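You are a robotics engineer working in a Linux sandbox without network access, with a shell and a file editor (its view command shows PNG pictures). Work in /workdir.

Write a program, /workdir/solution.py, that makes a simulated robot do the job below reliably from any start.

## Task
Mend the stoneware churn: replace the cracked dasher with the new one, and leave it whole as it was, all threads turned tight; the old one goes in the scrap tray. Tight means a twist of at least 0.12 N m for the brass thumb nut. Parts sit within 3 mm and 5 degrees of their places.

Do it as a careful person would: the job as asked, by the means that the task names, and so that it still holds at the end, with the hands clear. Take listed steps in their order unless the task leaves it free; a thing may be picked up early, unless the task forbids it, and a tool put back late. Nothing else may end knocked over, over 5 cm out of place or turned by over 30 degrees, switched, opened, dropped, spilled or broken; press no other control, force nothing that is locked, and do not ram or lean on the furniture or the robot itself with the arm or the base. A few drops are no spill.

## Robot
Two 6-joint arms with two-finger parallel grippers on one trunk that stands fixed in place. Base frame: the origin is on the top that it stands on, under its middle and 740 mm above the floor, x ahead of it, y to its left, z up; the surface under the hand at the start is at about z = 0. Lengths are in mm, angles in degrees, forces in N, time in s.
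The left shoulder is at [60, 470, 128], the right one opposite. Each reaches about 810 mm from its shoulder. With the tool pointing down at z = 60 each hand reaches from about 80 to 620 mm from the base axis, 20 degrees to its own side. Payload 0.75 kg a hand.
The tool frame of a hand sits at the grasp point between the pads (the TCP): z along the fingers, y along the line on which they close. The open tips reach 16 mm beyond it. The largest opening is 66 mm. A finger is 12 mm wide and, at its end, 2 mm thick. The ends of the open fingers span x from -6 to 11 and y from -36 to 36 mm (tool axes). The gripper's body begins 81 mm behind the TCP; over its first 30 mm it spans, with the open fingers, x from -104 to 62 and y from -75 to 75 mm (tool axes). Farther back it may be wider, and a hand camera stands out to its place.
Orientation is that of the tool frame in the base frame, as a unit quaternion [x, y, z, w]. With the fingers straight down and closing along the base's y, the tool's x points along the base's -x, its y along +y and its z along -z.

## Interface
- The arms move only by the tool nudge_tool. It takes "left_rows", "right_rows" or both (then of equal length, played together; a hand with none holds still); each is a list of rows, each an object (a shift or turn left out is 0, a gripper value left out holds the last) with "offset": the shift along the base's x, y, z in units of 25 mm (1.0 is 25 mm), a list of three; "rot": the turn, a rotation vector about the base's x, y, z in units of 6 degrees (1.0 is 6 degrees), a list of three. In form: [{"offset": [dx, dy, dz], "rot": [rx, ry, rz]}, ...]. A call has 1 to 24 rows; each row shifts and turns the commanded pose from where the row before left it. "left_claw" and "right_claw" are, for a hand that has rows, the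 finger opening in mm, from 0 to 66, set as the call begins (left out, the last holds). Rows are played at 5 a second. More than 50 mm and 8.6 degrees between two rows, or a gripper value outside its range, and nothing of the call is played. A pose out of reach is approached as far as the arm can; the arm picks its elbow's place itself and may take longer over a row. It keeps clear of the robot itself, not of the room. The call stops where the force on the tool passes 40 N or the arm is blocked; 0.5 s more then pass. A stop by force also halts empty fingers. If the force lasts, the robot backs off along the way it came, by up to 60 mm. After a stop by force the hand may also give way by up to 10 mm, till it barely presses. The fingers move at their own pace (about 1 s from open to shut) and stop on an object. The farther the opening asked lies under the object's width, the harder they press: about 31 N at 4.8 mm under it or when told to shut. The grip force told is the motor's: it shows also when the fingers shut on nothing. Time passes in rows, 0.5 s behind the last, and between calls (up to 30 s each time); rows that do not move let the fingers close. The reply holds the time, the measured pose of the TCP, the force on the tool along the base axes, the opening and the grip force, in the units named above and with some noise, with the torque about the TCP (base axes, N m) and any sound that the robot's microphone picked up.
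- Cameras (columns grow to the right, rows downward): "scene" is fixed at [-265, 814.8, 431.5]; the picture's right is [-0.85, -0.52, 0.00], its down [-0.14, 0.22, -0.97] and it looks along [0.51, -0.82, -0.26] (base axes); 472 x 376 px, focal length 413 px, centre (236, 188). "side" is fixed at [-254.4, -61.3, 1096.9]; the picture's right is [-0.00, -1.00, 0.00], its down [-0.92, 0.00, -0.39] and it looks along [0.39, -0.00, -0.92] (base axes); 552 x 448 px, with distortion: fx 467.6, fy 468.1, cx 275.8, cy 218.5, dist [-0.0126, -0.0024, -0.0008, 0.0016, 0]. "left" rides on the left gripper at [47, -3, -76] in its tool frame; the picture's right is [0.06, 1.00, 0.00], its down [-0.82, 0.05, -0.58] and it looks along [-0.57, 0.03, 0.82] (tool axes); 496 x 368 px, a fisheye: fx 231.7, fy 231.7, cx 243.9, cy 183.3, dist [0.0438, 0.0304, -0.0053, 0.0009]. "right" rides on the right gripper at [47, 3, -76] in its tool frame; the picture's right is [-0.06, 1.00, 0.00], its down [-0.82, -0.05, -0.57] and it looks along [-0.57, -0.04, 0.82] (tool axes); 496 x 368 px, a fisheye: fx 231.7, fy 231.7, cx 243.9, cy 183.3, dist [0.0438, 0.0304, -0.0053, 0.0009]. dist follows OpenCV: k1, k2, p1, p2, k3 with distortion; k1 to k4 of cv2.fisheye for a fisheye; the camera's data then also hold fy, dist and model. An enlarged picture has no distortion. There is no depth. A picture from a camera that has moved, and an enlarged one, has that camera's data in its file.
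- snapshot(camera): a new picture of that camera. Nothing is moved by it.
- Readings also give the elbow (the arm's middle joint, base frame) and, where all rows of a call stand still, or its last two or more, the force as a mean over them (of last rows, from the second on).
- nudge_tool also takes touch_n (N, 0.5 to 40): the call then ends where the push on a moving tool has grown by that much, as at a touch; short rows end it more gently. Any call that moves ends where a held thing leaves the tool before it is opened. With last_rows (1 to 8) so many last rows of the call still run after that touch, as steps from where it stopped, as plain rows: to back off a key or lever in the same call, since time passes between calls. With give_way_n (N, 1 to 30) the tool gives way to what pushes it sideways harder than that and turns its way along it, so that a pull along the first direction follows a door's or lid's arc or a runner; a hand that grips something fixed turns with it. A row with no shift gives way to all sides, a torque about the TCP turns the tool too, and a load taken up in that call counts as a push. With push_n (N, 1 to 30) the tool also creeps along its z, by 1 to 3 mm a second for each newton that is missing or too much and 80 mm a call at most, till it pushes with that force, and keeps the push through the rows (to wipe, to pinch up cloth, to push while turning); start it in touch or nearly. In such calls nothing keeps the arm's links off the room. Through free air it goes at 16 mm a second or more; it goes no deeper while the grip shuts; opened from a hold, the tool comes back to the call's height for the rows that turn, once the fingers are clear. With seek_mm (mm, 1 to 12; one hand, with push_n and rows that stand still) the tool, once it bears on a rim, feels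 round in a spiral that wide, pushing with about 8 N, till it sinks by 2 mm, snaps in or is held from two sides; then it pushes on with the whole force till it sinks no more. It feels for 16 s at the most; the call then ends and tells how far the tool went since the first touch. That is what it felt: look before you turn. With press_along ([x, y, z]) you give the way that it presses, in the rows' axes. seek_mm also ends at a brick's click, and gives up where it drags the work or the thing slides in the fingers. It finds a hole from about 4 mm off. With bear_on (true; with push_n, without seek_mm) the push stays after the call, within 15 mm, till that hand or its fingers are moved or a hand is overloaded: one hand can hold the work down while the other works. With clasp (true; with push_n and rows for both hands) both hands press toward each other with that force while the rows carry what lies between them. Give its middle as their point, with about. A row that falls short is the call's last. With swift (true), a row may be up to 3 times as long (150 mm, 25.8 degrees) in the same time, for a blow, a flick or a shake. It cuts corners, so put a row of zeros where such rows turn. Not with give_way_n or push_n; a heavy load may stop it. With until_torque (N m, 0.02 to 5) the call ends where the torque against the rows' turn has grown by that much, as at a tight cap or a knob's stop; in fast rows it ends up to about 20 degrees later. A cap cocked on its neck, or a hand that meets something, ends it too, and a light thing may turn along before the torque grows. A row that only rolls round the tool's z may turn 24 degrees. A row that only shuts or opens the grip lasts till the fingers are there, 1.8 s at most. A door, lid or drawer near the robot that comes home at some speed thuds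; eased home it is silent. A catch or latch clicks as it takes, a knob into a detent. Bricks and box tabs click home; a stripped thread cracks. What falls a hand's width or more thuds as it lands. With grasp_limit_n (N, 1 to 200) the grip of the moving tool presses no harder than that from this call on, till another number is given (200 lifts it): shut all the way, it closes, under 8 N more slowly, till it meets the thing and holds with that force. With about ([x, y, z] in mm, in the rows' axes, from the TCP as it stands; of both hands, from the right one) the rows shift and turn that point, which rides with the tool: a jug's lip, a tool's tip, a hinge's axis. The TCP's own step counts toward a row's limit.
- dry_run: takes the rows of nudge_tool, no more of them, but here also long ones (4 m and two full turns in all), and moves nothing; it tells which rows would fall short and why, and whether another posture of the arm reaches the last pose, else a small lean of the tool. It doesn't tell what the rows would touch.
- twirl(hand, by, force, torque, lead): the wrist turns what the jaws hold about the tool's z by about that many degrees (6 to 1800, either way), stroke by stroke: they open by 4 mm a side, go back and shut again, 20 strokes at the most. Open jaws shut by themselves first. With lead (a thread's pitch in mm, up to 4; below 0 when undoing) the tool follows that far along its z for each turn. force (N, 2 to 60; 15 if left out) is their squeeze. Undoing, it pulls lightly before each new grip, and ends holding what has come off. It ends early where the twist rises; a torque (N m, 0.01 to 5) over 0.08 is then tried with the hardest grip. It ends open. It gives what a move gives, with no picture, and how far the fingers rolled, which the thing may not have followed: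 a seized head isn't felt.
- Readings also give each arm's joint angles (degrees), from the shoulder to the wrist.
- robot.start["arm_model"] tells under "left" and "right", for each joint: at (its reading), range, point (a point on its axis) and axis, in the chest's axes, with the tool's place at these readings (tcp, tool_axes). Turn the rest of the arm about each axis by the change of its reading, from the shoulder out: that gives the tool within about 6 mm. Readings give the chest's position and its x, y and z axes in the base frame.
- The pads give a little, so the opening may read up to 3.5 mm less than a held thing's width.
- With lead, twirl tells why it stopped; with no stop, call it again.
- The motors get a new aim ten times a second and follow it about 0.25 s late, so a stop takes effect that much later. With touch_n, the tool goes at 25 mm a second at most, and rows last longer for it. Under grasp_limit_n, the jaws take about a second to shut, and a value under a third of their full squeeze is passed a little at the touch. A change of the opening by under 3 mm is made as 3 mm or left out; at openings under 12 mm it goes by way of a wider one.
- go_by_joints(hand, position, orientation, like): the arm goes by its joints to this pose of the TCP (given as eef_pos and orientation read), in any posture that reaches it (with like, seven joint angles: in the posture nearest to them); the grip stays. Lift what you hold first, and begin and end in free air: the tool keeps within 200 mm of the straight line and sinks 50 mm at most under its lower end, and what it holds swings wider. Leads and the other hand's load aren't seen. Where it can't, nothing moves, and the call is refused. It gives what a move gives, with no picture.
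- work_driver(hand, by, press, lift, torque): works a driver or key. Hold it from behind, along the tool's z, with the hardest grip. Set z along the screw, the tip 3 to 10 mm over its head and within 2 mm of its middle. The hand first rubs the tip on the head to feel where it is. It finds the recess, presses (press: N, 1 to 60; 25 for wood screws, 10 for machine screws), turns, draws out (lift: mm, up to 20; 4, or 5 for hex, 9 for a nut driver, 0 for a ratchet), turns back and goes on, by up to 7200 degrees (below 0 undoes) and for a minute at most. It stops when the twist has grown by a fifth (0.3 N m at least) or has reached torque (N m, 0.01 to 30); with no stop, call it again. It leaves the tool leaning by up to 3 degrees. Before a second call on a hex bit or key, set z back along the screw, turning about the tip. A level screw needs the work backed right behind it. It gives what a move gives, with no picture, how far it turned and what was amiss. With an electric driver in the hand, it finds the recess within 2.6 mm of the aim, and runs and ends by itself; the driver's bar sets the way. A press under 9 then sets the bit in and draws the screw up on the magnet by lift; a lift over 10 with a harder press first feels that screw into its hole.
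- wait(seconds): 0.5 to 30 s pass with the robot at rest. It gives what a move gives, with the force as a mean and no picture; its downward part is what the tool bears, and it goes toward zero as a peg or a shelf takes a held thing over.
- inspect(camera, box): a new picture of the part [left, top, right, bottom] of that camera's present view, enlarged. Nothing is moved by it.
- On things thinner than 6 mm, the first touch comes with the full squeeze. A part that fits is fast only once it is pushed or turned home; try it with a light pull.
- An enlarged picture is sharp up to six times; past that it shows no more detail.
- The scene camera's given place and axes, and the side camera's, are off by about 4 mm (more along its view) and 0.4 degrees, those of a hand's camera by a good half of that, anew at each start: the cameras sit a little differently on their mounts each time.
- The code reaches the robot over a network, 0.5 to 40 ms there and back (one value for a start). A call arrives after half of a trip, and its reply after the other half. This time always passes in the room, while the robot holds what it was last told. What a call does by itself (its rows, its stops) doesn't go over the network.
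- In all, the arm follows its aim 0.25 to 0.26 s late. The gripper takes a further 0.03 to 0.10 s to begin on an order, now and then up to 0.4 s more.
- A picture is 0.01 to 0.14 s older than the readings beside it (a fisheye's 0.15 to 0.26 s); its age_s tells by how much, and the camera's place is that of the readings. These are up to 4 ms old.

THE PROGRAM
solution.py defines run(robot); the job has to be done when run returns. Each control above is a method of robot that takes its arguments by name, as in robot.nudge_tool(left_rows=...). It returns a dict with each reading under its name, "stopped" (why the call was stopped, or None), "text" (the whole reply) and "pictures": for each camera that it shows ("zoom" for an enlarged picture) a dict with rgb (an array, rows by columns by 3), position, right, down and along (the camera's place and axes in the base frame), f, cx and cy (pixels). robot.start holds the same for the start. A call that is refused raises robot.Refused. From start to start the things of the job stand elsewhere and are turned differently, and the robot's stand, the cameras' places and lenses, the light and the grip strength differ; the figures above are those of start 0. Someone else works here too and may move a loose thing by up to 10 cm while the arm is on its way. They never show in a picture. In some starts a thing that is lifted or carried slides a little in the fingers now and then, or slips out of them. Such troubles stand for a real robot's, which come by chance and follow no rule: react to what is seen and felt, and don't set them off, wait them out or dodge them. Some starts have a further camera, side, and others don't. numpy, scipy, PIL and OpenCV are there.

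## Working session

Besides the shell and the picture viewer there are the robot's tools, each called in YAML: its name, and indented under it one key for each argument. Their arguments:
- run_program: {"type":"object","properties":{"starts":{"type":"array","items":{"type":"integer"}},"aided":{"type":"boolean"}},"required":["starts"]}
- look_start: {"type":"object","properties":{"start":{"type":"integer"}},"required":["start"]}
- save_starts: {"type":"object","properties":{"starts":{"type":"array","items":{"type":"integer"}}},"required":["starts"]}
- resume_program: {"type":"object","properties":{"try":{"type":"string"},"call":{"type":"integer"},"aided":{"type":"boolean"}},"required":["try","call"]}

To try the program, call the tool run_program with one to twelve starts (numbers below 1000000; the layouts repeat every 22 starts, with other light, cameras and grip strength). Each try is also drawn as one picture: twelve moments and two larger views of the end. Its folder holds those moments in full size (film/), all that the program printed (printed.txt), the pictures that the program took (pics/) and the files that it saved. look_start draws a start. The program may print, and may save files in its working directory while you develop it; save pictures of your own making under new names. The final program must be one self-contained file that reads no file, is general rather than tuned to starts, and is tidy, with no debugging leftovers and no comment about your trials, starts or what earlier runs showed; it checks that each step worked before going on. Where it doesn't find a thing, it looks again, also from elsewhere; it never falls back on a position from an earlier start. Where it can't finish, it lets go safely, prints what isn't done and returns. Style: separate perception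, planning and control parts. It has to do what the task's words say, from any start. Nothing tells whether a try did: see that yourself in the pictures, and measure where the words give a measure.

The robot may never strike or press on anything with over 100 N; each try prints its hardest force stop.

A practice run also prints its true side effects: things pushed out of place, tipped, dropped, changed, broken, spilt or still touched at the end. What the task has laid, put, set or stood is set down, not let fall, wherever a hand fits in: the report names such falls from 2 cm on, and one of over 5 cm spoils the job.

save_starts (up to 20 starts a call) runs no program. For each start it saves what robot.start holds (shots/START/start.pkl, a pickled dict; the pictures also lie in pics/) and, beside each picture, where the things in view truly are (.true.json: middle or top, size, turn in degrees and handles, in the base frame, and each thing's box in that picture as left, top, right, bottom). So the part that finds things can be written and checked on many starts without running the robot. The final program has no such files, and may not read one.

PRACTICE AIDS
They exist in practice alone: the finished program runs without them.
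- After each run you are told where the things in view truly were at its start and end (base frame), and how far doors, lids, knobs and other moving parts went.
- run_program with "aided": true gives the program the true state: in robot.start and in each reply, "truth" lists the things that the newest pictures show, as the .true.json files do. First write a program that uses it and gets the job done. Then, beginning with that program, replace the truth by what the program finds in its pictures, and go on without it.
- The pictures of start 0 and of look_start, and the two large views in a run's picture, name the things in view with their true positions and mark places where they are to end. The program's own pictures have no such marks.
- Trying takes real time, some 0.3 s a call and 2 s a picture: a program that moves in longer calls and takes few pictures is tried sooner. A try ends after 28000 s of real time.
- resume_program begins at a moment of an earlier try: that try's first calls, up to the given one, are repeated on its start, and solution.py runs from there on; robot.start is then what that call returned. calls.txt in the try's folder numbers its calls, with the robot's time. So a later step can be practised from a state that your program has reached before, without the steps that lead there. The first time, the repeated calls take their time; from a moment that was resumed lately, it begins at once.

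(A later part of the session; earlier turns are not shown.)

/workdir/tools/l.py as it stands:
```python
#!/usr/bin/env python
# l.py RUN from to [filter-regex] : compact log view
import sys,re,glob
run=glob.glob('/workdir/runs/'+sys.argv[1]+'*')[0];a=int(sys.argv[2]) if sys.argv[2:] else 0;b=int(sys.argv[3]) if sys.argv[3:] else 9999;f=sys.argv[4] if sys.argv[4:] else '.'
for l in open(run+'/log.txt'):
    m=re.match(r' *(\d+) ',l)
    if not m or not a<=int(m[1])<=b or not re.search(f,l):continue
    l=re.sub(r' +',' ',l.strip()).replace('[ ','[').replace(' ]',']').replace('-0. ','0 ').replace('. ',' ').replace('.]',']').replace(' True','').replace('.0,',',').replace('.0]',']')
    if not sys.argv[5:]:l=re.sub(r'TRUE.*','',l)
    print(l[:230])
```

```bash
cd /workdir/dev; python ../tools/l.py 021_start15 120 200 '' 1| grep -v ' regard\|< regard' | sed 's/t0\.[0-9]>/>/g' | cut -c1-170 | head -90
```

```text
120  r travel <[1.3 -187.8 68]|-77 t5.9> F [0 1 4] Tz 0.01 op 33.6
121 # measure crank m 0.91 s 0.85 <[1.6 -189.4 48.3]|102 > d [0.1 0 -0.1 0.3 -0.1 -0] off <[3.7 0.1 19.5]|-180 t6.2> TRUE(120) [-4, -169] z[49, 91] yaw 104.0 tilt 0
122  r s25.0 <[-1.3 -189.4 42.2]|-78 t5.7> [1 2 5] gap 22.4 [1 0.9] lag 0.0 push -0
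123  r s13.5 <[-0.3 -189.2 28.4]|-78 t5.6> [0 2 5] gap 8.6 [-0.1 0.8] lag 0.0 push -0
124  r s3.0 <[-0.4 -188.3 24.7]|-78 t5.7> [0 2 5] gap 10.0 [0.1 -0.1] lag 0.0 push -0
125  r s3.0 <[-0.5 -188.6 20.7]|-78 t5.7> [0 2 5] gap 5.9 [0.1 0.1] lag 0.0 push -0
126  r s3.0 <[-0.4 -188.4 18.3]|-78 t5.7> [-2 -1 14] gap 3.6 [0 -0.1] lag 0.7 push 9
127  r s3.0 <[-0.6 -186.6 18.2]|-78 t6.3> [-1 -2 21] gap 3.4 [0.3 -1.9] lag 3.5 push 15
127 > let_go right crank
128  r relax <[-0.7 -186.6 18.1]|-78 t6.3> F [-1 -3 5] Tz -0.01 op 33.6
129  r let_go <[1.2 -195.8 74.2]|-78 t5.4> F [1 1 -8] Tz 0.01 op 49.6
130 # observe crank m 0.91 s 1.00 <[-0.5 -188.4 -0]|102 > d [-0.3 0.2 0 0 0 -0.1] TRUE(129) [-6, -168] z[0, 42] yaw 103.0 tilt 0
130 < attempt
130 > attempt step lid
130 > bring lid table
130 > take_hold right lid <[198.5 -104.1 136.7]|-111 >
131  r travel <[199 -104.8 189.9]|-111 > F [-5 -11 -6] Tz 0.00 op 63.5
132 # observe churn m 0.91 s 0.84 <[198.1 -106 0]|102 > d [0 -0.1 0 0 0 0.2] TRUE(131) [197, -111] z[0, 153] yaw 103.0 tilt 0
133 # measure lid m 0.95 s 0.88 <[197.9 -106.1 100.4]|102 > d [0 0.2 0.2 0.3 0 0] off <[-0.1 0.2 100.4]|-0 > TRUE(131) [197, -111] z[100, 128] yaw 103.0 tilt 0
134  r s25.0 <[198.5 -104.3 164]|-111 > [1 2 5] gap 27.1 [0 0.2] lag 0.0 push -0
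135  r s16.3 <[198.3 -104 148.7]|-111 > [0 2 5] gap 11.7 [0.3 -0.1] lag 0.0 push -1
136  r s7.0 <[199.1 -104.1 140.7]|-110 > [1 1 5] gap 3.7 [-0.5 -0] lag 0.0 push -1
137  r s3.2 <[198.2 -104.1 136]|-111 > [2 2 5] gap -0.9 [0.4 -0] lag 0.0 push -0
138  r relax <[198 -104.1 135.6]|-111 > F [3 7 7] Tz 0.00 op 45.2
138 > lift right lid
139  r s4.0 <[197.4 -105.2 135.8]|-111 > [0 -3 -6] gap 66.4 [0.6 1.1] lag 3.8 push -2
140  r s4.0 <[197.8 -104.3 139.8]|-111 > [-2 -3 -5] gap 62.4 [0.2 0.2] lag 0.0 push -4
141  r s4.0 <[197.6 -104.4 141.5]|-111 > [-2 -4 -7] gap 60.7 [0.4 0.3] lag 2.3 push -2
142  r s22.0 <[198.8 -103.4 160.6]|-111 t1.4> [1 2 -8] gap 61.6 [-0.8 -0.6] lag 5.2 push -2
143  r s22.0 <[198.1 -106 181.6]|-111 t1.0> [1 0 -8] gap 40.5 [-0.1 1.9] lag 0.0 push -1
144  r s22.0 <[197.3 -102.3 204.2]|-111 > [0 0 -8] gap 18.0 [0.7 -1.7] lag 0.0 push -2
145  r pause <[197.2 -102.2 205.6]|-111 > F [-1 1 -8] Tz -0.01 op 45.2
146 # measure lid m 0.94 s 0.69 <[196.3 -103.8 169.8]|102 > d [0.6 0.5 -0.6 -0.1 -0.3 -0] off <[1.6 -0.1 35.8]|147 > TRUE(145) [196, -109] z[169, 198] yaw 103.0 tilt 0
146 > set_down right lid <[260 -330 0]|35 > None
147  r travel <[261.7 -330.5 84.8]|-163 > F [1 2 4] Tz -0.02 op 45.2
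148 # measure lid m 0.91 s 0.69 <[260 -330.8 48.3]|50 > d [0.1 0 -0.7 0.1 -0.1 0] off <[1.5 -0.1 36.5]|147 > TRUE(147) [253, -335] z[45, 74] yaw 53.0 tilt 0
149  r s25.0 <[261 -329 60]|-163 > [2 0 4] gap 23.6 [0.7 -0.7] lag 0.0 push -2
150  r s14.1 <[262.9 -329.4 45.5]|-163 > [2 0 5] gap 9.0 [-1.2 -0.2] lag 0.0 push -1
151  r s5.4 <[261.4 -330 38.3]|-163 t1.2> [0 -2 8] gap 1.9 [0.2 0.4] lag 0.0 push 1
152  r s3.0 <[262 -330.2 36.6]|-163 > [-1 -2 20] gap 5.2 [-0.4 0.6] lag 1.3 push 14
152 > let_go right lid
153  r relax <[262 -330.1 36.5]|-163 > F [-1 -2 8] Tz -0.03 op 45.2
154  r let_go <[260.8 -331.3 91.7]|-163 t1.4> F [1 0 -7] Tz 0.02 op 64.1
155 # observe lid m 0.89 s 0.91 <[258.6 -330.9 0.2]|50 > d [-1.1 1 0.2 0 0 0] TRUE(154) [253, -335] z[0, 28] yaw 53.0 tilt 0
155 < attempt
155 > attempt step old dasher
155 > bring old dasher tray
155 > take_hold right old dasher <[198.6 -105 116.2]|-111 t10.0>
156  r travel <[194.6 -115.4 166.9]|-111 t9.4> F [-4 -10 -5] Tz 0.01 op 42.3
157 # observe churn m 0.73 s 0.76 <[198.2 -107 -0.1]|102 > d [-0.2 -0.1 0 0 0 0.2] TRUE(156) [197, -111] z[0, 153] yaw 103.0 tilt 0
158  r s25.0 <[196.2 -109.9 141.7]|-111 t9.8> [0 2 4] gap 26.0 [1 0.5] lag 0.0 push -1
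159  r s15.6 <[197.9 -107.2 125.8]|-111 t10.0> [2 2 5] gap 9.8 [0.3 0.4] lag 0.0 push -1
160  r s5.9 <[198.2 -106.2 119.7]|-111 t10.0> [1 1 5] gap 3.6 [0.3 0.4] lag 0.0 push -0
161  r s3.1 <[199 -105 116.4]|-111 t10.0> [2 0 5] gap 0.1 [-0.2 -0.2] lag 0.0 push -1
162  r relax <[199 -105.2 115.9]|-111 t10.0> F [2 6 9] Tz 0.02 op 19.7
162 > lift right old dasher
163  r s4.0 <[199 -105.5 116.3]|-111 t9.9> [2 2 -7] gap 136.6 [0 0.3] lag 3.6 push -2
164  r s4.0 <[198.8 -105.4 118.2]|-111 t9.7> [2 3 -9] gap 134.7 [0.2 0.2] lag 5.7 push 0
165  r s4.0 <[199 -105.5 121.8]|-111 t9.5> [1 4 -9] gap 131.1 [0 0.4] lag 0.0 push -0
166  r s22.0 <[198.8 -105.4 144]|-111 t9.4> [2 4 -9] gap 128.9 [0.2 0.2] lag 0.0 push -0
167  r s22.0 <[198.5 -105.5 166.4]|-111 t9.4> [1 2 -8] gap 106.5 [0.5 0.3] lag 0.0 push -1
168  r s22.0 <[198.5 -105.7 188.4]|-111 t9.8> [0 3 -8] gap 84.5 [0.5 0.5] lag 0.0 push -1
169  r s22.0 <[198.8 -105.6 209.8]|-111 t9.5> [-1 2 -8] gap 63.1 [0.2 0.4] lag 0.0 push -1
170  r s22.0 <[199.2 -106.4 232.6]|-111 t9.5> [-1 1 -7] gap 40.3 [-0.2 1.2] lag 0.0 push -2
171  r s22.0 <[198.6 -107.6 256.1]|-111 t9.6> [-1 -1 -7] gap 16.8 [0.4 2.4] lag 0.0 push -2
172  r pause <[198.2 -107.3 257.5]|-111 t9.7> F [0 -2 -7] Tz 0.02 op 19.7
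173 # measure old dasher False m 0.46 s 0.64 <[197 -109.5 171.5]|102 > d [0 0 0 0 0 0] off <[17 0.5 84.3]|147 t10.0> TRUE(172) [197, -114] z[171, 282] yaw 92.0 tilt 0
173 # measure old dasher m 0.96 s 0.70 <[197.5 -108.8 171.2]|-89 > d [0.6 -0.5 -0.3 -0.7 0.4 169.3] off <[16.3 0.4 84.7]|-22 t9.5> TRUE(172) [197, -114] z[171, 282] yaw 9
173 > set_down right old dasher <[240 70 0]|0 > None
174  r travel <[239.5 70.8 132.2]|-112 t8.7> F [-6 -18 -5] Tz 0.04 op 19.7
175 # measure old dasher m 0.95 s 0.69 <[238.6 67.6 45.8]|-90 > d [0 0.1 -0.2 0 0 0] off <[16.2 0.3 84.9]|-22 t9.5> TRUE(174) [239, 66] z[48, 160] yaw 91.0 tilt 1
176  r s25.0 <[240.4 72.8 107.8]|-112 t9.3> [2 4 4] gap 21.4 [0.4 -0.9] lag 0.0 push -1
177  r s12.9 <[241.3 71.7 93.6]|-112 t9.4> [2 4 4] gap 7.1 [-0.5 0.2] lag 0.0 push -1
178  r s3.0 <[240.9 70.5 86.4]|-112 t9.1> [2 4 3] gap 5.0 [-0.1 1.4] lag 0.0 push -2
179  r s3.0 <[240.4 71.7 84.1]|-112 t9.5> [2 7 7] gap 2.7 [0.4 0.2] lag 0.7 push 2
180  r s2.2 <[241.4 72.3 83.5]|-112 t9.7> [5 10 14] gap 2.1 [-0.6 -0.4] lag 2.3 push 8
180 > let_go right old dasher
181  r relax <[241.4 72.3 83.5]|-112 t9.6> F [2 6 0] Tz -0.01 op 19.7
182  r let_go <[237.1 60.2 138.8]|-112 t9.0> F [1 -2 -7] Tz 0.03 op 41.5
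183 # observe old dasher m 0.84 s 1.00 <[240.5 69.7 -0.1]|-90 > d [0.8 -0.6 -0.1 0 0 0.3] TRUE(182) [240, 67] z[0, 111] yaw 91.0 tilt 0
185  r travel <[328.9 -447.3 328.6]|-175 > F [1 1 -6] Tz -0.01 op 65.5
185 > take_hold left old dasher <[241.9 68.2 85.9]|134 >
186  l travel <[241.8 68.8 152.1]|134 > F [-4 10 -2] Tz -0.08 op 42.0
187 # observe old dasher m 0.83 s 0.98 <[240.7 69.7 -0.1]|-89 > d [0 0.2 0 0 0 0.6] TRUE(186) [240, 67] z[0, 111] yaw 91.0 tilt 0
188  l s25.0 <[240.9 67.6 128]|134 > [1 -2 4] gap 42.0 [1.2 0.6] lag 0.0 push -2
189  l s25.0 <[243.7 68.3 103.7]|134 t1.1> [0 -2 4] gap 17.8 [-1.6 -0.1] lag 0.0 push -1
190  l pause <[243.7 68.7 102.7]|134 t1.1> F [1 -1 4] Tz -0.02 op 42.0
191 # observe old dasher m 0.78 s 0.86 <[240.6 69.8 -0.1]|-89 > d [-0.1 -0.1 0 0 0 0.1] TRUE(190) [240, 67] z[0, 111] yaw 91.0 tilt 0
192  l s10.2 <[242.5 68 92.8]|134 > [0 -2 5] gap 6.9 [-0.4 0.3] lag 0.0 push -1
193  l s5.0 <[241.9 68.9 87.7]|134 > [1 -2 5] gap 1.7 [0.1 -0.6] lag 0.0 push -1
```

```bash
cd /workdir/dev; ls; wc -l src/*; ls /workdir/runs 2>/dev/null | tail; ls /workdir
```

```text
__pycache__
ba.py
ba2.py
build.py
core.py
data.py
dbg.py
e2.py
ed.py
err1.py
geo1.py
geo2.pkl
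geo2.py
geo3.py
geo4.py
geo5.py
geo6.py
kin.pkl
kin.py
lay.py
lib0.py
mock.py
replay.py
rp.py
scenes
src
src_v1
st.py
t1.py
t_band.py
t_det.py
t_edge.py
t_eq.py
t_f2.py
t_find.py
t_fric.py
t_joint.py
t_lead.py
t_map.py
t_off.py
t_ov.py
t_plan.py
t_stiff.py
t_stiff2.py
t_tray.py
t_tray2.py
t_wb.py
t_x5.py
tape.py
tape_lib.py
vis.py
x1.py
x2.py
x3.py
x4.py
x5.py
xlib.py
  121 src/10_geometry.py
  279 src/20_shapes.py
  161 src/25_parts.py
  164 src/30_estimate.py
  253 src/40_scene.py
  261 src/50_plan.py
  195 src/60_control.py
  473 src/70_job.py
 1907 total
016_start4
017_start0
017_start4
018_start4
019_start2
019_start4
020_start2
020_start4
021_start15
021_start5
dev
pics
runs
shots
solution.py
start0
tools
view
```

```bash
cd /workdir/dev; cat src/70_job.py
```

```text
# ============================================================================
# Control: the job
# ============================================================================

class Job:
    STROKE = 300.0   # of the wrist on the nut
    PITCH = 1.0      # of its thread
    THREAD = 6.0     # the height by which the nut rises till it is free
    TIGHT = 0.25     # N m; well over what is asked, since friction blurs the reading
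    ASIDE = 0.3      # of the wrist's axis from what it turns
    PLAY = 6.0       # of the crank on the hexagon
    OVER_DASHER = ("lid", "crank")
    TRIES = 6        # of each step

    def __init__(self, robot):
        self.scene = Scene(World(robot.start))
        self.planner = Planner(self.scene)
        self.arms = {hand: Arm(robot, self.scene, self.planner, hand) for hand in HANDS}
        self.troubles = (Trouble, robot.Refused)
        self.active = None
        self.missing = {}    # things that have to be found again, and where they were
        self.home_yaw = {}   # of the parts on the churn, as they were
        self.undone = 0.0    # the height by which the strokes have raised the nut

    def use(self, hand):
        """Give one arm the table: the other goes aside."""
        if self.active not in (None, hand):
            self.arms[self.active].travel(self.planner.station(self.active), claw=66)
        self.active = hand
        return self.arms.get(hand)

    def churn_arm(self):
        return self.use(self.planner.nearest_hand(self.scene.pose("churn")))

    # ---- looking ----

    def look_round(self):
        """Pictures of the whole table, from both hands."""
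        sights = []
        for hand in sorted(HANDS, key=lambda hand: hand != self.active):
            for station in ((65, 400), (105, 220, -10), (55, 220, -10), ()):
                self.use(hand).travel(self.planner.station(hand, *station), claw=66)
                sights.append(self.arms[hand].sight())
        return sights

    def survey(self):
        """Find all things, and learn the errors of both arms on the churn."""
        scene = self.scene
        for hand, arm in self.arms.items():
            arm.travel(self.planner.station(hand), claw=66)
        sights = self.look_round()
        scene.map_table(sights)
        for name in ("old dasher", "lid", "crank", "nut"):
            scene.ride(name, "churn", upright(z=KINDS[name].seat))
        sights += self.search("churn", scene.propose(sights, "churn", 4))
        sights += self.search("churn", [scene.pose("churn")], next(hand for hand in HANDS if hand != self.active))
        scene.map_table(sights)
        for place in scene.propose(sights, "leaflet", 1):
            scene.stand("leaflet", place, 5)
        self.search("tray", scene.propose(sights, "tray", 3))
        self.search("new dasher", scene.propose(sights, "new dasher", 4))

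    def search(self, name, places, hand=None):
        """Look for a thing from above at some likely places, and from beside them; the likeliest come first."""
        sights = []
        for k, side in sorted(product(range(len(places)), (0, 1, -1)), key=lambda view: view[0] + 0.9 * abs(view[1])):
            arm = self.use(hand or self.planner.nearest_hand(places[k]))
            shift = side * (190 if self.scene.held(arm.hand) else 90)
            arm.travel(self.planner.overlook(arm.hand, places[k], shift), claw=66)
            sights.append(arm.sight())
            if (self.scene.find if hand else self.scene.spot)(sights[-1], name):
                self.missing.pop(name, None)
                return sights
        raise Trouble(f"the {name} isn't to be seen")

    def check(self, arm, name):
        """Look at a standing thing from where the hand is. If it was moved, the plan is void."""
        before, sight = self.scene.pose(name), arm.sight()
        if not self.scene.spot(sight, name):
            self.missing[name] = before
            raise Trouble(f"the {name} doesn't show where it was")
        if norm((self.scene.pose(name) - before)[:2, 3]) > 25:
            raise Trouble(f"the {name} has moved")
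        return sight

    def regard(self, arm, name, near, claw=None):
        """Go to a good view of a standing thing, near a pose, and check it."""
        arm.travel(self.planner.viewpoint(Sight(arm.hand, arm.reading, claw or arm.opening, arm.lens), name, near), claw)
        return self.check(arm, name)

    def gauge(self, arm, name, sight=None):
        """Measure how a part sits on the churn."""
        shift, height, tilt = {"lid": (1.5, 0.7, 0.5), "crank": (0.8, 1, 3), "nut": (0.2, 1.5, 1)}.get(name, (0.6, 0.3, 0.3))
        sight, period = sight or arm.sight(name), KINDS[name].period
        if not (self.scene.measure(sight, name, shift, height, tilt, (0, 90) if period == 90 else (0,))
                or self.scene.measure(sight, name, 1.5, 4, 3, range(0, period or 1, 12))):
            raise Trouble(f"the {name} doesn't show in its place")
        return self.scene.riding[name][1]

    def gauge_held(self, arm, name):
        """Measure how a part sits in the hand."""
        self.feel(arm, name)
        sight, period = arm.sight(name), KINDS[name].period
        if not (self.scene.measure(sight, name, 1.5, 1.5, 2)
                or self.scene.measure(sight, name, 5, 6, 10, range(0, 180, 15) if period == 90 else (0,))):
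            raise Trouble(f"the {name} doesn't show in the hand")
        return self.scene.riding[name][1]

    @staticmethod
    def feel(arm, name):
        if not arm.holds(name):
            raise Trouble(f"the fingers don't hold the {name}")

    def get_to_know_churn(self):
        """Close looks with the hand turned three ways tell the churn, its parts and the wrist apart."""
        arm = self.churn_arm()
        for roll, height in ((70, 215), (0, 205), (-70, 205)):
            churn = self.scene.pose("churn")
            arm.travel(frame(apply(churn, height * UP), hand_axes(self.planner.inward(arm.hand, churn) + roll)), claw=50)
            sight = self.check(arm, "churn")
            for name in ("crank", "lid", "nut"):
                self.home_yaw[name] = yaw_of(self.gauge(arm, name, sight))
        self.home_yaw["new dasher"] = self.home_yaw["crank"]
        self.scene.ride("old dasher", "churn", upright(z=KINDS["old dasher"].seat, yaw=self.home_yaw["crank"]))

    # ---- taking and leaving ----

    def take_hold(self, arm, name, grasp):
        """Close the fingers on a part, with the hand turned as in a planned grasp."""
        scene, kind = self.scene, KINDS[name]
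        seated, planned = scene.carrier(name) == "churn", scene.pose(name)

        def goal():
            T = scene.pose(name)
            turned = upright(yaw=yaw_of(T) - yaw_of(planned) if name == "crank" else 0)
            return frame(apply(T, kind.grip * UP)) @ turned @ frame(-apply(planned, kind.grip * UP)) @ grasp

        if seated:
            self.regard(arm, "churn", backed(grasp, 55), kind.opening)
        if not seated or norm((arm.pose - backed(goal(), 55))[:3, 3]) > 20:
            arm.travel(backed(goal(), 55 if seated else 70), kind.opening)
        stroke = Stroke(arm, grasp[:3, 2])
        if not seated:
            self.check(arm, name)
            stroke.run(goal(), 25, tolerance=32)
            arm.pause()
            self.check(arm, name)
        elif not kind.top:
            self.gauge(arm, name)
        if not stroke.run(goal(), 25) and stroke.gap(goal()) > 3:
            raise Trouble(f"the fingers didn't get down round the {name}")
        stroke.line_up(goal(), 1.0 if name == "nut" else 1.6)
        arm.relax(claw=0)
        self.feel(arm, name)

    def lift(self, arm, name):
        """Raise the part that the fingers have closed on, until it is free."""
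        scene, kind, start = self.scene, KINDS[name], arm.pose
        height = kind.entry + 14 - scene.riding[name][1][2, 3] if name in scene.riding else 45
        stroke = Stroke(arm, UP)
        if not stroke.run(raised(start, height), 4, 7, height - 5):
            raise Trouble(f"the {name} doesn't come off")
        scene.ride(name, arm.hand, inv(start) @ scene.pose(name))
        if not stroke.run(raised(start, height + 20), 22, 10, 20):
            raise Trouble(f"the {name} catches on its way up")
        arm.pause()
        self.gauge_held(arm, name)

    def let_go(self, arm, name):
        arm.relax()
        arm.move(backed(arm.pose, 60), before=3, after=2, claw=KINDS[name].opening)

    def placing(self, arm, name, place, support):
        options = self.planner.placings(arm.hand, name, self.scene.riding[name][1], place, support)
        if not options:
            raise Trouble(f"the hand can't bring the {name} to its place")
        return options[0][1]

    def set_down(self, arm, name, place, support):
        """Stand the held part on the table or in the tray."""
        scene = self.scene
        if support == "tray":
            self.regard(arm, "tray", raised(self.placing(arm, name, place, support), 130))
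            place = raised(scene.pose("tray"), TRAY_FLOOR)
        goal = self.placing(arm, name, place, support)
        arm.travel(raised(goal, 50))
        place = goal @ scene.riding[name][1]
        goal = place @ inv(self.gauge_held(arm, name))
        stroke = Stroke(arm, -UP)
        if not stroke.run(goal, 25, tolerance=9):
            raise Trouble(f"something is under the {name}")
        stroke.run(raised(goal, -5), 3, 3)
        self.feel(arm, name)
        left_at = scene.pose(name)
        scene.stand(name, upright(*left_at[:2, 3], place[2, 3], yaw_of(left_at)), 2)
        self.let_go(arm, name)
        self.check(arm, name)

    def seat_pose(self, name):
        """Where a part belongs, lined up with what it goes over."""
        scene, kind = self.scene, KINDS[name]
        churn = scene.pose("churn")
        place = churn @ upright(z=kind.seat, yaw=self.home_yaw.get(name, 0))
        if name in self.OVER_DASHER:
            dasher = nearest_turn(scene.pose("new dasher"), place, 180)
            place = upright(*apply(dasher, 111 * UP)[:2], place[2, 3], yaw_of(dasher if name == "crank" else place))
        return upright(*place[:3, 3], yaw_of(place))

    def rest(self, name):
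        """How far above its seat a part is left."""
        return self.THREAD if name == "nut" else 0.0

    def fit_on(self, arm, name):
        """Lower the held part over the rod until it is on its seat; the nut only until it sits on the thread."""
        scene, kind = self.scene, KINDS[name]
        entry, hover = kind.entry - kind.seat, ROD_TOP + 14 - kind.seat
        rest = self.rest(name)
        goal = self.placing(arm, name, self.seat_pose(name), "churn")
        turned = yaw_of(inv(self.seat_pose(name)) @ goal @ scene.riding[name][1])

        def aim():
            return self.seat_pose(name) @ upright(yaw=turned) @ inv(scene.riding[name][1])

        self.regard(arm, "churn", raised(goal, hover + 10))
        if name in self.OVER_DASHER:
            self.gauge(arm, "new dasher")
        arm.travel(raised(aim(), hover))
        self.gauge_held(arm, name)
        goal = aim()
        stroke = Stroke(arm, -UP, scene.riding[name][1][:3, 3])
        stroke.run(raised(goal, entry + 4), 5)
        stroke.line_up(goal, 0.4 if name in ("crank", "nut") else 0.7)
        twist = 5 if name == "crank" else 0
        if (stroke.work_in(raised(goal, max(entry - 17, rest + 2)), 3, twist)
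                and stroke.work_in(raised(goal, max(rest + 2, 6)), 16, twist)):
            stroke.run(raised(goal, rest - 4), 3, 3)
        self.feel(arm, name)
        if stroke.gap(goal) > rest + 3:
            raise Trouble(f"the {name} didn't go down to its seat")
        left_at = inv(scene.pose("churn")) @ scene.pose(name)
        scene.ride(name, "churn", upright(*apply(inv(scene.pose("churn")), self.seat_pose(name)[:3, 3] + rest * UP), yaw_of(left_at)))
        scene.world.loosen("churn", [1.5, 1.5, 0, 0, 0, 1])
        self.let_go(arm, name)
        self.check(arm, "churn")
        self.gauge(arm, name)

    def target(self, name, where):
        if where == "churn":
            return self.seat_pose(name), where
        if where == "tray":
            return raised(self.scene.pose("tray"), TRAY_FLOOR), where
        return self.planner.parking(name, self.planner.nearest_hand(self.scene.pose("churn"))), None

    def arrived(self, name, where):
        scene = self.scene
        if where == "churn":
            return scene.seated(name, self.rest(name))
        return name in scene.standing and (where == "table" or scene.in_tray(scene.pose(name)))

    def bring(self, name, where):
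        """Bring a part to the churn, the tray or the table, if need be by way of a place between the hands."""
        for _ in range(4):
            if self.arrived(name, where):
                return
            hand, grasp, (place, support) = self.planner.next_leg(name, self.target(name, where))
            arm = self.use(hand)
            if grasp is not None:
                self.take_hold(arm, name, grasp)
                self.lift(arm, name)
            if support == "churn":
                self.fit_on(arm, name)
            else:
                self.set_down(arm, name, place, support)
        raise Trouble(f"the {name} didn't get to the {where}")

    # ---- turning ----

    def over_nut(self, arm, roll):
        nut = self.scene.pose("nut")
        return KINDS["nut"].grasp(nut, hand_axes(self.planner.inward(arm.hand, nut) + roll), self.ASIDE)

    def turn_nut(self, arm, angle, **options):
        """Turn the held nut, following its thread. Tells whether the wrist went all the way."""
        start = polar(arm.link, arm.reading)[3]
        ran = arm.roll(angle, rise=self.PITCH * angle / 360, **options)
        height = self.scene.height("nut") + self.PITCH * (polar(arm.link, arm.reading)[3] - start) / 360
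        self.scene.ride("nut", "churn", upright(z=KINDS["nut"].seat + np.clip(height, 0, self.THREAD)))
        self.feel(arm, "nut")
        return ran

    def regrip_nut(self, arm, roll):
        """Let go of the nut, turn the wrist back, look, and take it again."""
        arm.roll(roll - polar(arm.link, arm.reading)[3], before=2, after=1, claw=KINDS["nut"].opening)
        self.scene.world.loosen("churn", [0.7, 0.7, 0, 0, 0, 1])
        self.gauge(arm, "nut", self.check(arm, "churn"))
        Stroke(arm, -UP).line_up(self.over_nut(arm, roll), 1.0, 1.5)
        arm.relax(claw=0)
        self.feel(arm, "nut")

    def undo_nut(self):
        """Turn the nut till it has been seen near the end of its thread, and one stroke more; then lift it."""
        if not self.scene.seated("nut", self.THREAD):
            return
        arm = self.churn_arm()
        self.take_hold(arm, "nut", self.over_nut(arm, -self.STROKE / 2))
        for _ in range(14):
            last = self.scene.height("nut") > self.THREAD - 1.2
            self.turn_nut(arm, self.STROKE)
            self.undone += self.PITCH * self.STROKE / 360
            if last and self.undone > self.THREAD + 0.5:
                self.lift(arm, "nut")
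                return
            self.regrip_nut(arm, -self.STROKE / 2)
        raise Trouble("the nut doesn't come up its thread")

    def wind_up(self, arm):
        """Turn the nut on by degrees. Tells whether it then bears the full twist."""
        for _ in range(12):
            arm.pause()
            if arm.torque[2] > self.TIGHT:
                return True
            if polar(arm.link, arm.reading)[3] < -162:
                break
            arm.roll(-2.5)
        return False

    def tighten_nut(self):
        self.bring("nut", "churn")
        arm = self.churn_arm()
        self.take_hold(arm, "nut", self.over_nut(arm, self.STROKE / 2))
        for _ in range(16):
            ran = self.turn_nut(arm, -self.STROKE, step=22 if self.scene.height("nut") > 1.6 else 8, until_torque=0.12)
            if not ran and self.wind_up(arm):
                break
            self.regrip_nut(arm, self.STROKE / 2)
        else:
            raise Trouble("the nut doesn't get tight")
        self.let_go(arm, "nut")
        self.check(arm, "churn")
        self.gauge(arm, "nut")
        if self.scene.height("nut") > 1.5:
            raise Trouble("the nut is stuck above its seat")

    def turn_crank_home(self):
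        """Turn the crank to where it pointed; going a little past leaves the dasher in line with it."""
        self.bring("crank", "churn")
        for _ in range(4):
            off = wrap(self.home_yaw["crank"] - yaw_of(self.scene.riding["crank"][1]))
            if abs(off) < 2.5:
                return
            arm, crank = self.churn_arm(), self.scene.pose("crank")
            angle = off + np.sign(off) * self.PLAY
            grasps = [(cost + (polar(arm.link, T)[3] + angle) ** 2 / 9000, T)
                      for cost, T in self.planner.grasps(arm.hand, "crank", crank, "churn", 0)
                      if abs(polar(arm.link, T)[3] + angle) < 163]
            if not grasps:
                raise Trouble("the hand can't turn the crank")
            self.take_hold(arm, "crank", KINDS["crank"].grasp(crank, min(grasps, key=first)[1][:3, :3], self.ASIDE))
            arm.roll(angle, step=8)
            arm.roll(off - angle)
            for name in ("crank", "new dasher"):
                offset = self.scene.riding[name][1]
                self.scene.ride(name, "churn", upright(yaw=self.home_yaw["crank"] - yaw_of(offset)) @ offset)
            self.let_go(arm, "crank")
            self.check(arm, "churn")
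            self.gauge(arm, "crank")
        raise Trouble("the crank doesn't point where it did")

    def look_over(self):
        """See that the crank still points the right way and that all parts are on their seats."""
        arm = self.churn_arm()
        self.regard(arm, "churn", backed(self.over_nut(arm, 0), 55), 50)
        self.gauge(arm, "crank")
        self.turn_crank_home()
        for name in ("lid", "crank", "nut"):
            self.gauge(arm, name)
            if not self.scene.seated(name):
                raise Trouble(f"the {name} isn't on its seat")

    # ---- after trouble ----

    def attempt(self, step, part=None):
        """Do a step; after trouble draw back, find what is amiss, and take it up again. Tells whether it was done."""
        for count in range(self.TRIES):
            try:
                if count:
                    self.recover(part)
                step()
                return True
            except self.troubles as trouble:
                print(f"Setback: {trouble}.")
        return False

    def recover(self, part):
        if self.active:
            self.withdraw(self.arms[self.active])
        for name in dict.fromkeys([*self.missing, *filter(None, [part])]):
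            self.locate(name)

    def withdraw(self, arm):
        """Draw the hand back from its work. A part that it still holds is kept."""
        scene, name = self.scene, self.scene.held(arm.hand)
        if name and arm.holds(name):
            T = scene.pose(name)
            rise = (ROD_TOP + 20 if scene.over_churn(T) else 50) - T[2, 3]
            if not Stroke(arm, UP).work_in(raised(arm.pose, rise), 12, 3):
                raise Trouble(f"the {name} is stuck")
            return
        if name:
            self.missing[name] = scene.pose(name)
            scene.forget(name)
        arm.relax(claw=min(arm.opening + 16, 66) if arm.shut else None)
        if arm.pose[2, 3] < 240:
            Stroke(arm, -arm.pose[:3, 2]).run(backed(arm.pose, 70), 25, 12, 10)

    def locate(self, name):
        """Find a thing afresh: in the hand, on the churn, near where it was, or anywhere on the table."""
        scene = self.scene
        if scene.carrier(name) in HANDS:
            self.gauge_held(self.arms[scene.carrier(name)], name)
            return
        last = self.missing[name] if name in self.missing else self.missing.setdefault(name, scene.pose(name))
        if KINDS[name].seat and scene.over_churn(last) and self.find_on_churn(name):
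            del self.missing[name]
            return
        try:
            self.search(name, [last])
        except Trouble:
            self.search(name, scene.propose(self.look_round(), name, 3))

    def find_on_churn(self, name):
        """Look at the churn from above, with the hand turned three ways, for a part that may have fallen on it."""
        scene, arm = self.scene, self.churn_arm()
        for roll in (0, 70, -70):
            scene.forget(name)
            churn = scene.pose("churn")
            above = frame(apply(churn, 215 * UP), hand_axes(self.planner.inward(arm.hand, churn) + roll))
            sight = self.regard(arm, "churn", above, 66)
            if scene.find_on_churn(sight, name) and scene.measure(arm.sight(name), name, 1, 2, 2):
                return True
        scene.forget(name)
        return False

    def finish(self):
        """Set down whatever is still held, and take the hands clear."""
        for hand, arm in self.arms.items():
            name = self.scene.held(hand)
            if hand == self.active and (name or arm.pose[2, 3] < 200):
                self.withdraw(arm)
            if name and arm.holds(name):
                self.bring(name, "table")
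        self.use(None)


def run(robot):
    job = Job(robot)

    def moving(name, where):
        return f"bring the {name} to the {where}", partial(job.bring, name, where), name

    steps = [
        ("find the things", job.survey, None),
        ("measure the churn", job.get_to_know_churn, None),
        ("undo the nut", job.undo_nut, "nut"),
        moving("nut", "table"), moving("crank", "table"), moving("lid", "table"), moving("old dasher", "tray"),
        moving("new dasher", "churn"), moving("lid", "churn"),
        ("put the crank back as it was", job.turn_crank_home, "crank"),
        ("put the nut on and tighten it", job.tighten_nut, "nut"),
        ("look the churn over", job.look_over, None)]
    while steps and job.attempt(*steps[0][1:]):
        del steps[0]
    left = [text for text, _, _ in steps] + ["take the hands clear"] * (not job.attempt(job.finish))
    print(f"Not done: {'; '.join(left)}." if left else "The churn is mended.")
```

```bash
cd /workdir/dev; cat src/60_control.py
```

```text
# ============================================================================
# Control: one arm
# ============================================================================

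def rounded(T):
    """The robot keeps its orders to a tenth of a millimetre."""
    return frame(T[:3, 3].round(1), T[:3, :3])


class Arm:
    """One arm, moved in true poses. Its joints are soft and stick, so the orders have to lead the readings."""

    def __init__(self, robot, scene, planner, hand):
        self.robot, self.scene, self.planner, self.hand = robot, scene, planner, hand
        self.world, self.link = scene.world, scene.world.links[hand]
        self.note(robot.start)
        self.order, self.order_known, self.shut = self.reading, False, False
        self.lens = View(robot.start["pictures"][hand])
        fit = self.lens.fit(fingers(self.opening), inv(self.lens.pose) @ self.reading, covariance([3] * 3, [0.25] * 3))
        self.world.enter_arm(hand, inv(fit.pose))

    def note(self, reply):
        self.reply, self.opening = reply, reply[self.hand + "_opening"]
        self.force, self.torque = reply[self.hand + "_force"], reply[self.hand + "_wrist_torque"]
        axes = Rotation.from_quat(reply[self.hand + "_orientation"]).as_matrix()
        self.reading = self.scene.readings[self.hand] = frame(reply[self.hand + "_eef_pos"], axes)

    @property
    def pose(self):
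        return self.world.tool(self.hand, self.reading)

    @property
    def at_ease(self):
        """The order that leaves every joint where it is, in the middle of its slack."""
        return self.link.bent(self.reading, self.link.slack(self.reading)[0])

    def play(self, orders, claw=None, **options):
        """Go through some orders, one for each row. Tells whether they ran to their end."""
        if claw is not None:
            options[self.hand + "_claw"], self.shut = float(claw), claw == 0
        for start in range(0, len(orders), 24):
            path = [rounded(T) for T in [self.order] + orders[start:start + 24]]
            rows = [{"offset": ((B[:3, 3] - A[:3, 3]) / 25).tolist(), "rot": (turn_of(B[:3, :3] @ A[:3, :3].T) / 6).tolist()}
                    for A, B in pairs(path)]
            self.note(self.robot.nudge_tool(**{self.hand + "_rows": rows}, **options))
            if self.reply["stopped"]:
                self.order, self.order_known = self.reading, False
                return False
            self.order = path[-1]
        return True

    def reset_order(self):
        """Rows only shift the order; after a stop it has to be set outright, in free air."""
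        order = rounded(self.at_ease)
        try:
            self.note(self.robot.go_by_joints(
                hand=self.hand, position=order[:3, 3].tolist(), like=list(self.reply[self.hand + "_joint angles"]),
                orientation=Rotation.from_matrix(order[:3, :3]).as_quat().tolist()))
        except self.robot.Refused:
            return
        self.order, self.order_known = order, True

    def holds(self, name):
        return self.shut and -4.5 < self.opening - KINDS[name].width < 3

    def relax(self, claw=None):
        """Stay in place without pressing on anything, while the fingers go to an opening."""
        orders = line(self.order, self.at_ease)
        self.play(orders + orders[-1:] * (claw is not None), claw)

    def pause(self):
        self.play([self.order])

    def roll(self, angle, rise=0.0, step=22.0, before=0, after=0, **options):
        """Turn the last joint alone, between some still rows; seen from above, a positive angle is anticlockwise."""
        shares = [0] * before + list(np.linspace(0, 1, int(abs(angle) / step) + 2)[1:]) + [1] * after
        return self.play([raised(self.order, rise * share) @ upright(yaw=-angle * share) for share in shares], **options)

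    def follow(self, poses, free=False, before=0, after=0, **options):
        """Go through some poses. Unless the way is free, the lead that the orders have built up is kept."""
        link, orders = self.link, [self.order]
        lead = wrap(link.angles(self.order) - link.angles(self.reading))
        for A, B in pairs([self.reading] + [self.world.reading_at(self.hand, T) for T in poses]):
            change, (middle, width) = wrap(link.angles(B) - link.angles(A)), link.slack(B)
            way = np.sign(change) * (np.abs(change) > 0.2 * width)
            spare = np.clip(lead - middle, -width, width) if free else lead - middle
            lead = middle + spare + way * np.maximum(0.7 * width - way * spare, 0)
            orders += line(orders[-1], link.bent(B, lead), 48, 8.4)
        return self.play(orders[:1] * before + orders[1:] + orders[-1:] * after, **options)

    def move(self, goal, **options):
        return self.follow(line(self.pose, goal), **options)

    def travel(self, goal, claw=None):
        """Go to a pose by a clear route. Only an empty hand changes its opening."""
        claw = None if self.scene.held(self.hand) else claw
        if not self.order_known:
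            self.reset_order()
        poses = self.planner.route(self.hand, self.pose, goal, max(self.opening, claw or 0))
        if not self.follow(poses, free=True, after=2, claw=claw):
            raise Trouble("the hand was stopped on its way")

    def wiggle(self, radius, twist):
        """Stir the fingers round a small level circle with the waist and the wrist, turning them to and fro."""
        share = np.linspace(0, 1, 23)[1:]
        out = norm((self.reading[:3, 3] - self.link.shoulder)[:2])
        swings = np.degrees(radius / np.array([out, self.link.hand])) + self.link.slack(self.reading)[1, [0, 4]]
        offsets = np.zeros((len(share), 6))
        offsets[:, [0, 4]], offsets[:, 5] = np.tile(ring(1, 11), (2, 1)) * swings, twist * np.sin(7 * np.pi * share)
        offsets *= np.minimum(1, 6 * np.minimum(share, 1 - share))[:, None]
        self.play([self.link.bent(self.order, offset) for offset in offsets])

    def sight(self, name=None):
        """A new picture; with a name, an enlarged one of that thing."""
        sight = Sight(self.hand, self.reading, self.opening, self.lens)
        points = self.scene.showing(sight, name)[0] if name else []
        if len(points):
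            pixels = self.lens.pixels(points)
            low, high = np.clip([pixels.min(0) - 16, pixels.max(0) + 16], 0, self.lens.size)
            if (high - low).max() < 240:
                reply = self.robot.inspect(camera=self.hand, box=np.r_[low, high].tolist())
                return sight._replace(view=View(reply["pictures"]["zoom"]))
        return sight._replace(view=View(self.robot.snapshot(camera=self.hand)["pictures"][self.hand]))


class Stroke:
    """A straight move in small steps that holds a point of the tool on its line and notices when it is held up."""

    def __init__(self, arm, way, point=(0, 0, 0)):
        self.arm, self.way, self.point = arm, way, point
        self.lag = 0.0            # how far the orders have run ahead of the tool
        self.drag = np.zeros(3)   # sideways orders that the tool hasn't followed
        self.friction = 9.0 if way[2] > 0 else 5.5   # the most force against the way that is read in free air

    @property
    def place(self):
        return apply(self.arm.pose, self.point)

    @property
    def push(self):
        return -self.way @ self.arm.force - self.friction

    def sideways(self, vector):
        return vector - (vector @ self.way) * self.way

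    def gap(self, goal):
        return (apply(goal, self.point) - self.place) @ self.way

    def miss(self, goal):
        return self.sideways(apply(goal, self.point) - self.place)

    def account(self, start, ordered):
        went = self.place - start
        self.drag += self.sideways(ordered - went)
        self.lag = max(0.0, self.lag + (ordered - went) @ self.way)
        if went @ self.way > max(2.0, 0.9 * ordered @ self.way):
            self.lag, self.friction = 0.0, self.friction + np.clip(self.push, 0, 1)

    def step(self, goal, length):
        """Small corrections are left to the wrist, since the large joints stick."""
        start, drag = self.place, self.drag + self.miss(goal)
        shift = limited(drag, 5) - self.drag
        lever = start - self.arm.link.wrist(self.arm.pose)
        axes = turn(np.degrees(np.cross(lever, shift) / (lever @ lever))) @ self.arm.pose[:3, :3]
        lean = limited(self.sideways(turn_of(axes @ goal[:3, :3].T)), 0.7)
        target = frame(start + shift + length * self.way, turn(lean) @ goal[:3, :3]) @ frame(-np.array(self.point))
        if not self.arm.move(target):
            raise Trouble("the hand was stopped")
        self.account(start, shift + length * self.way)

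    def line_up(self, goal, tolerance, depth=np.inf):
        """Correct what is amiss sideways and, if a tolerance for the depth is given, along the way."""
        for _ in range(5):
            gap = self.gap(goal) * (abs(self.gap(goal)) > depth)
            if norm(self.miss(goal)) < tolerance and not gap:
                break
            self.step(goal, gap)

    def run(self, goal, pace, press=4.5, tolerance=1.5):
        """Go on to a goal, slowing down near it. Tells whether it was reached before the tool pressed on something."""
        while self.gap(goal) > tolerance:
            if self.push > press and self.lag > 1 or self.lag > 20:
                return False
            self.step(goal, min(max(0.6 * self.gap(goal), min(self.gap(goal) - 0.5, 5), 2), pace))
        return True

    def work_in(self, goal, pace, twist):
        """Go on to a goal, stirring where the held part catches."""
        for radius in (1.5, 2.5, 3.5, 5):
            if self.run(goal, pace):
                return True
            start = self.place
            self.arm.wiggle(radius, twist)
            self.account(start, np.zeros(3))
        return self.run(goal, pace)
```

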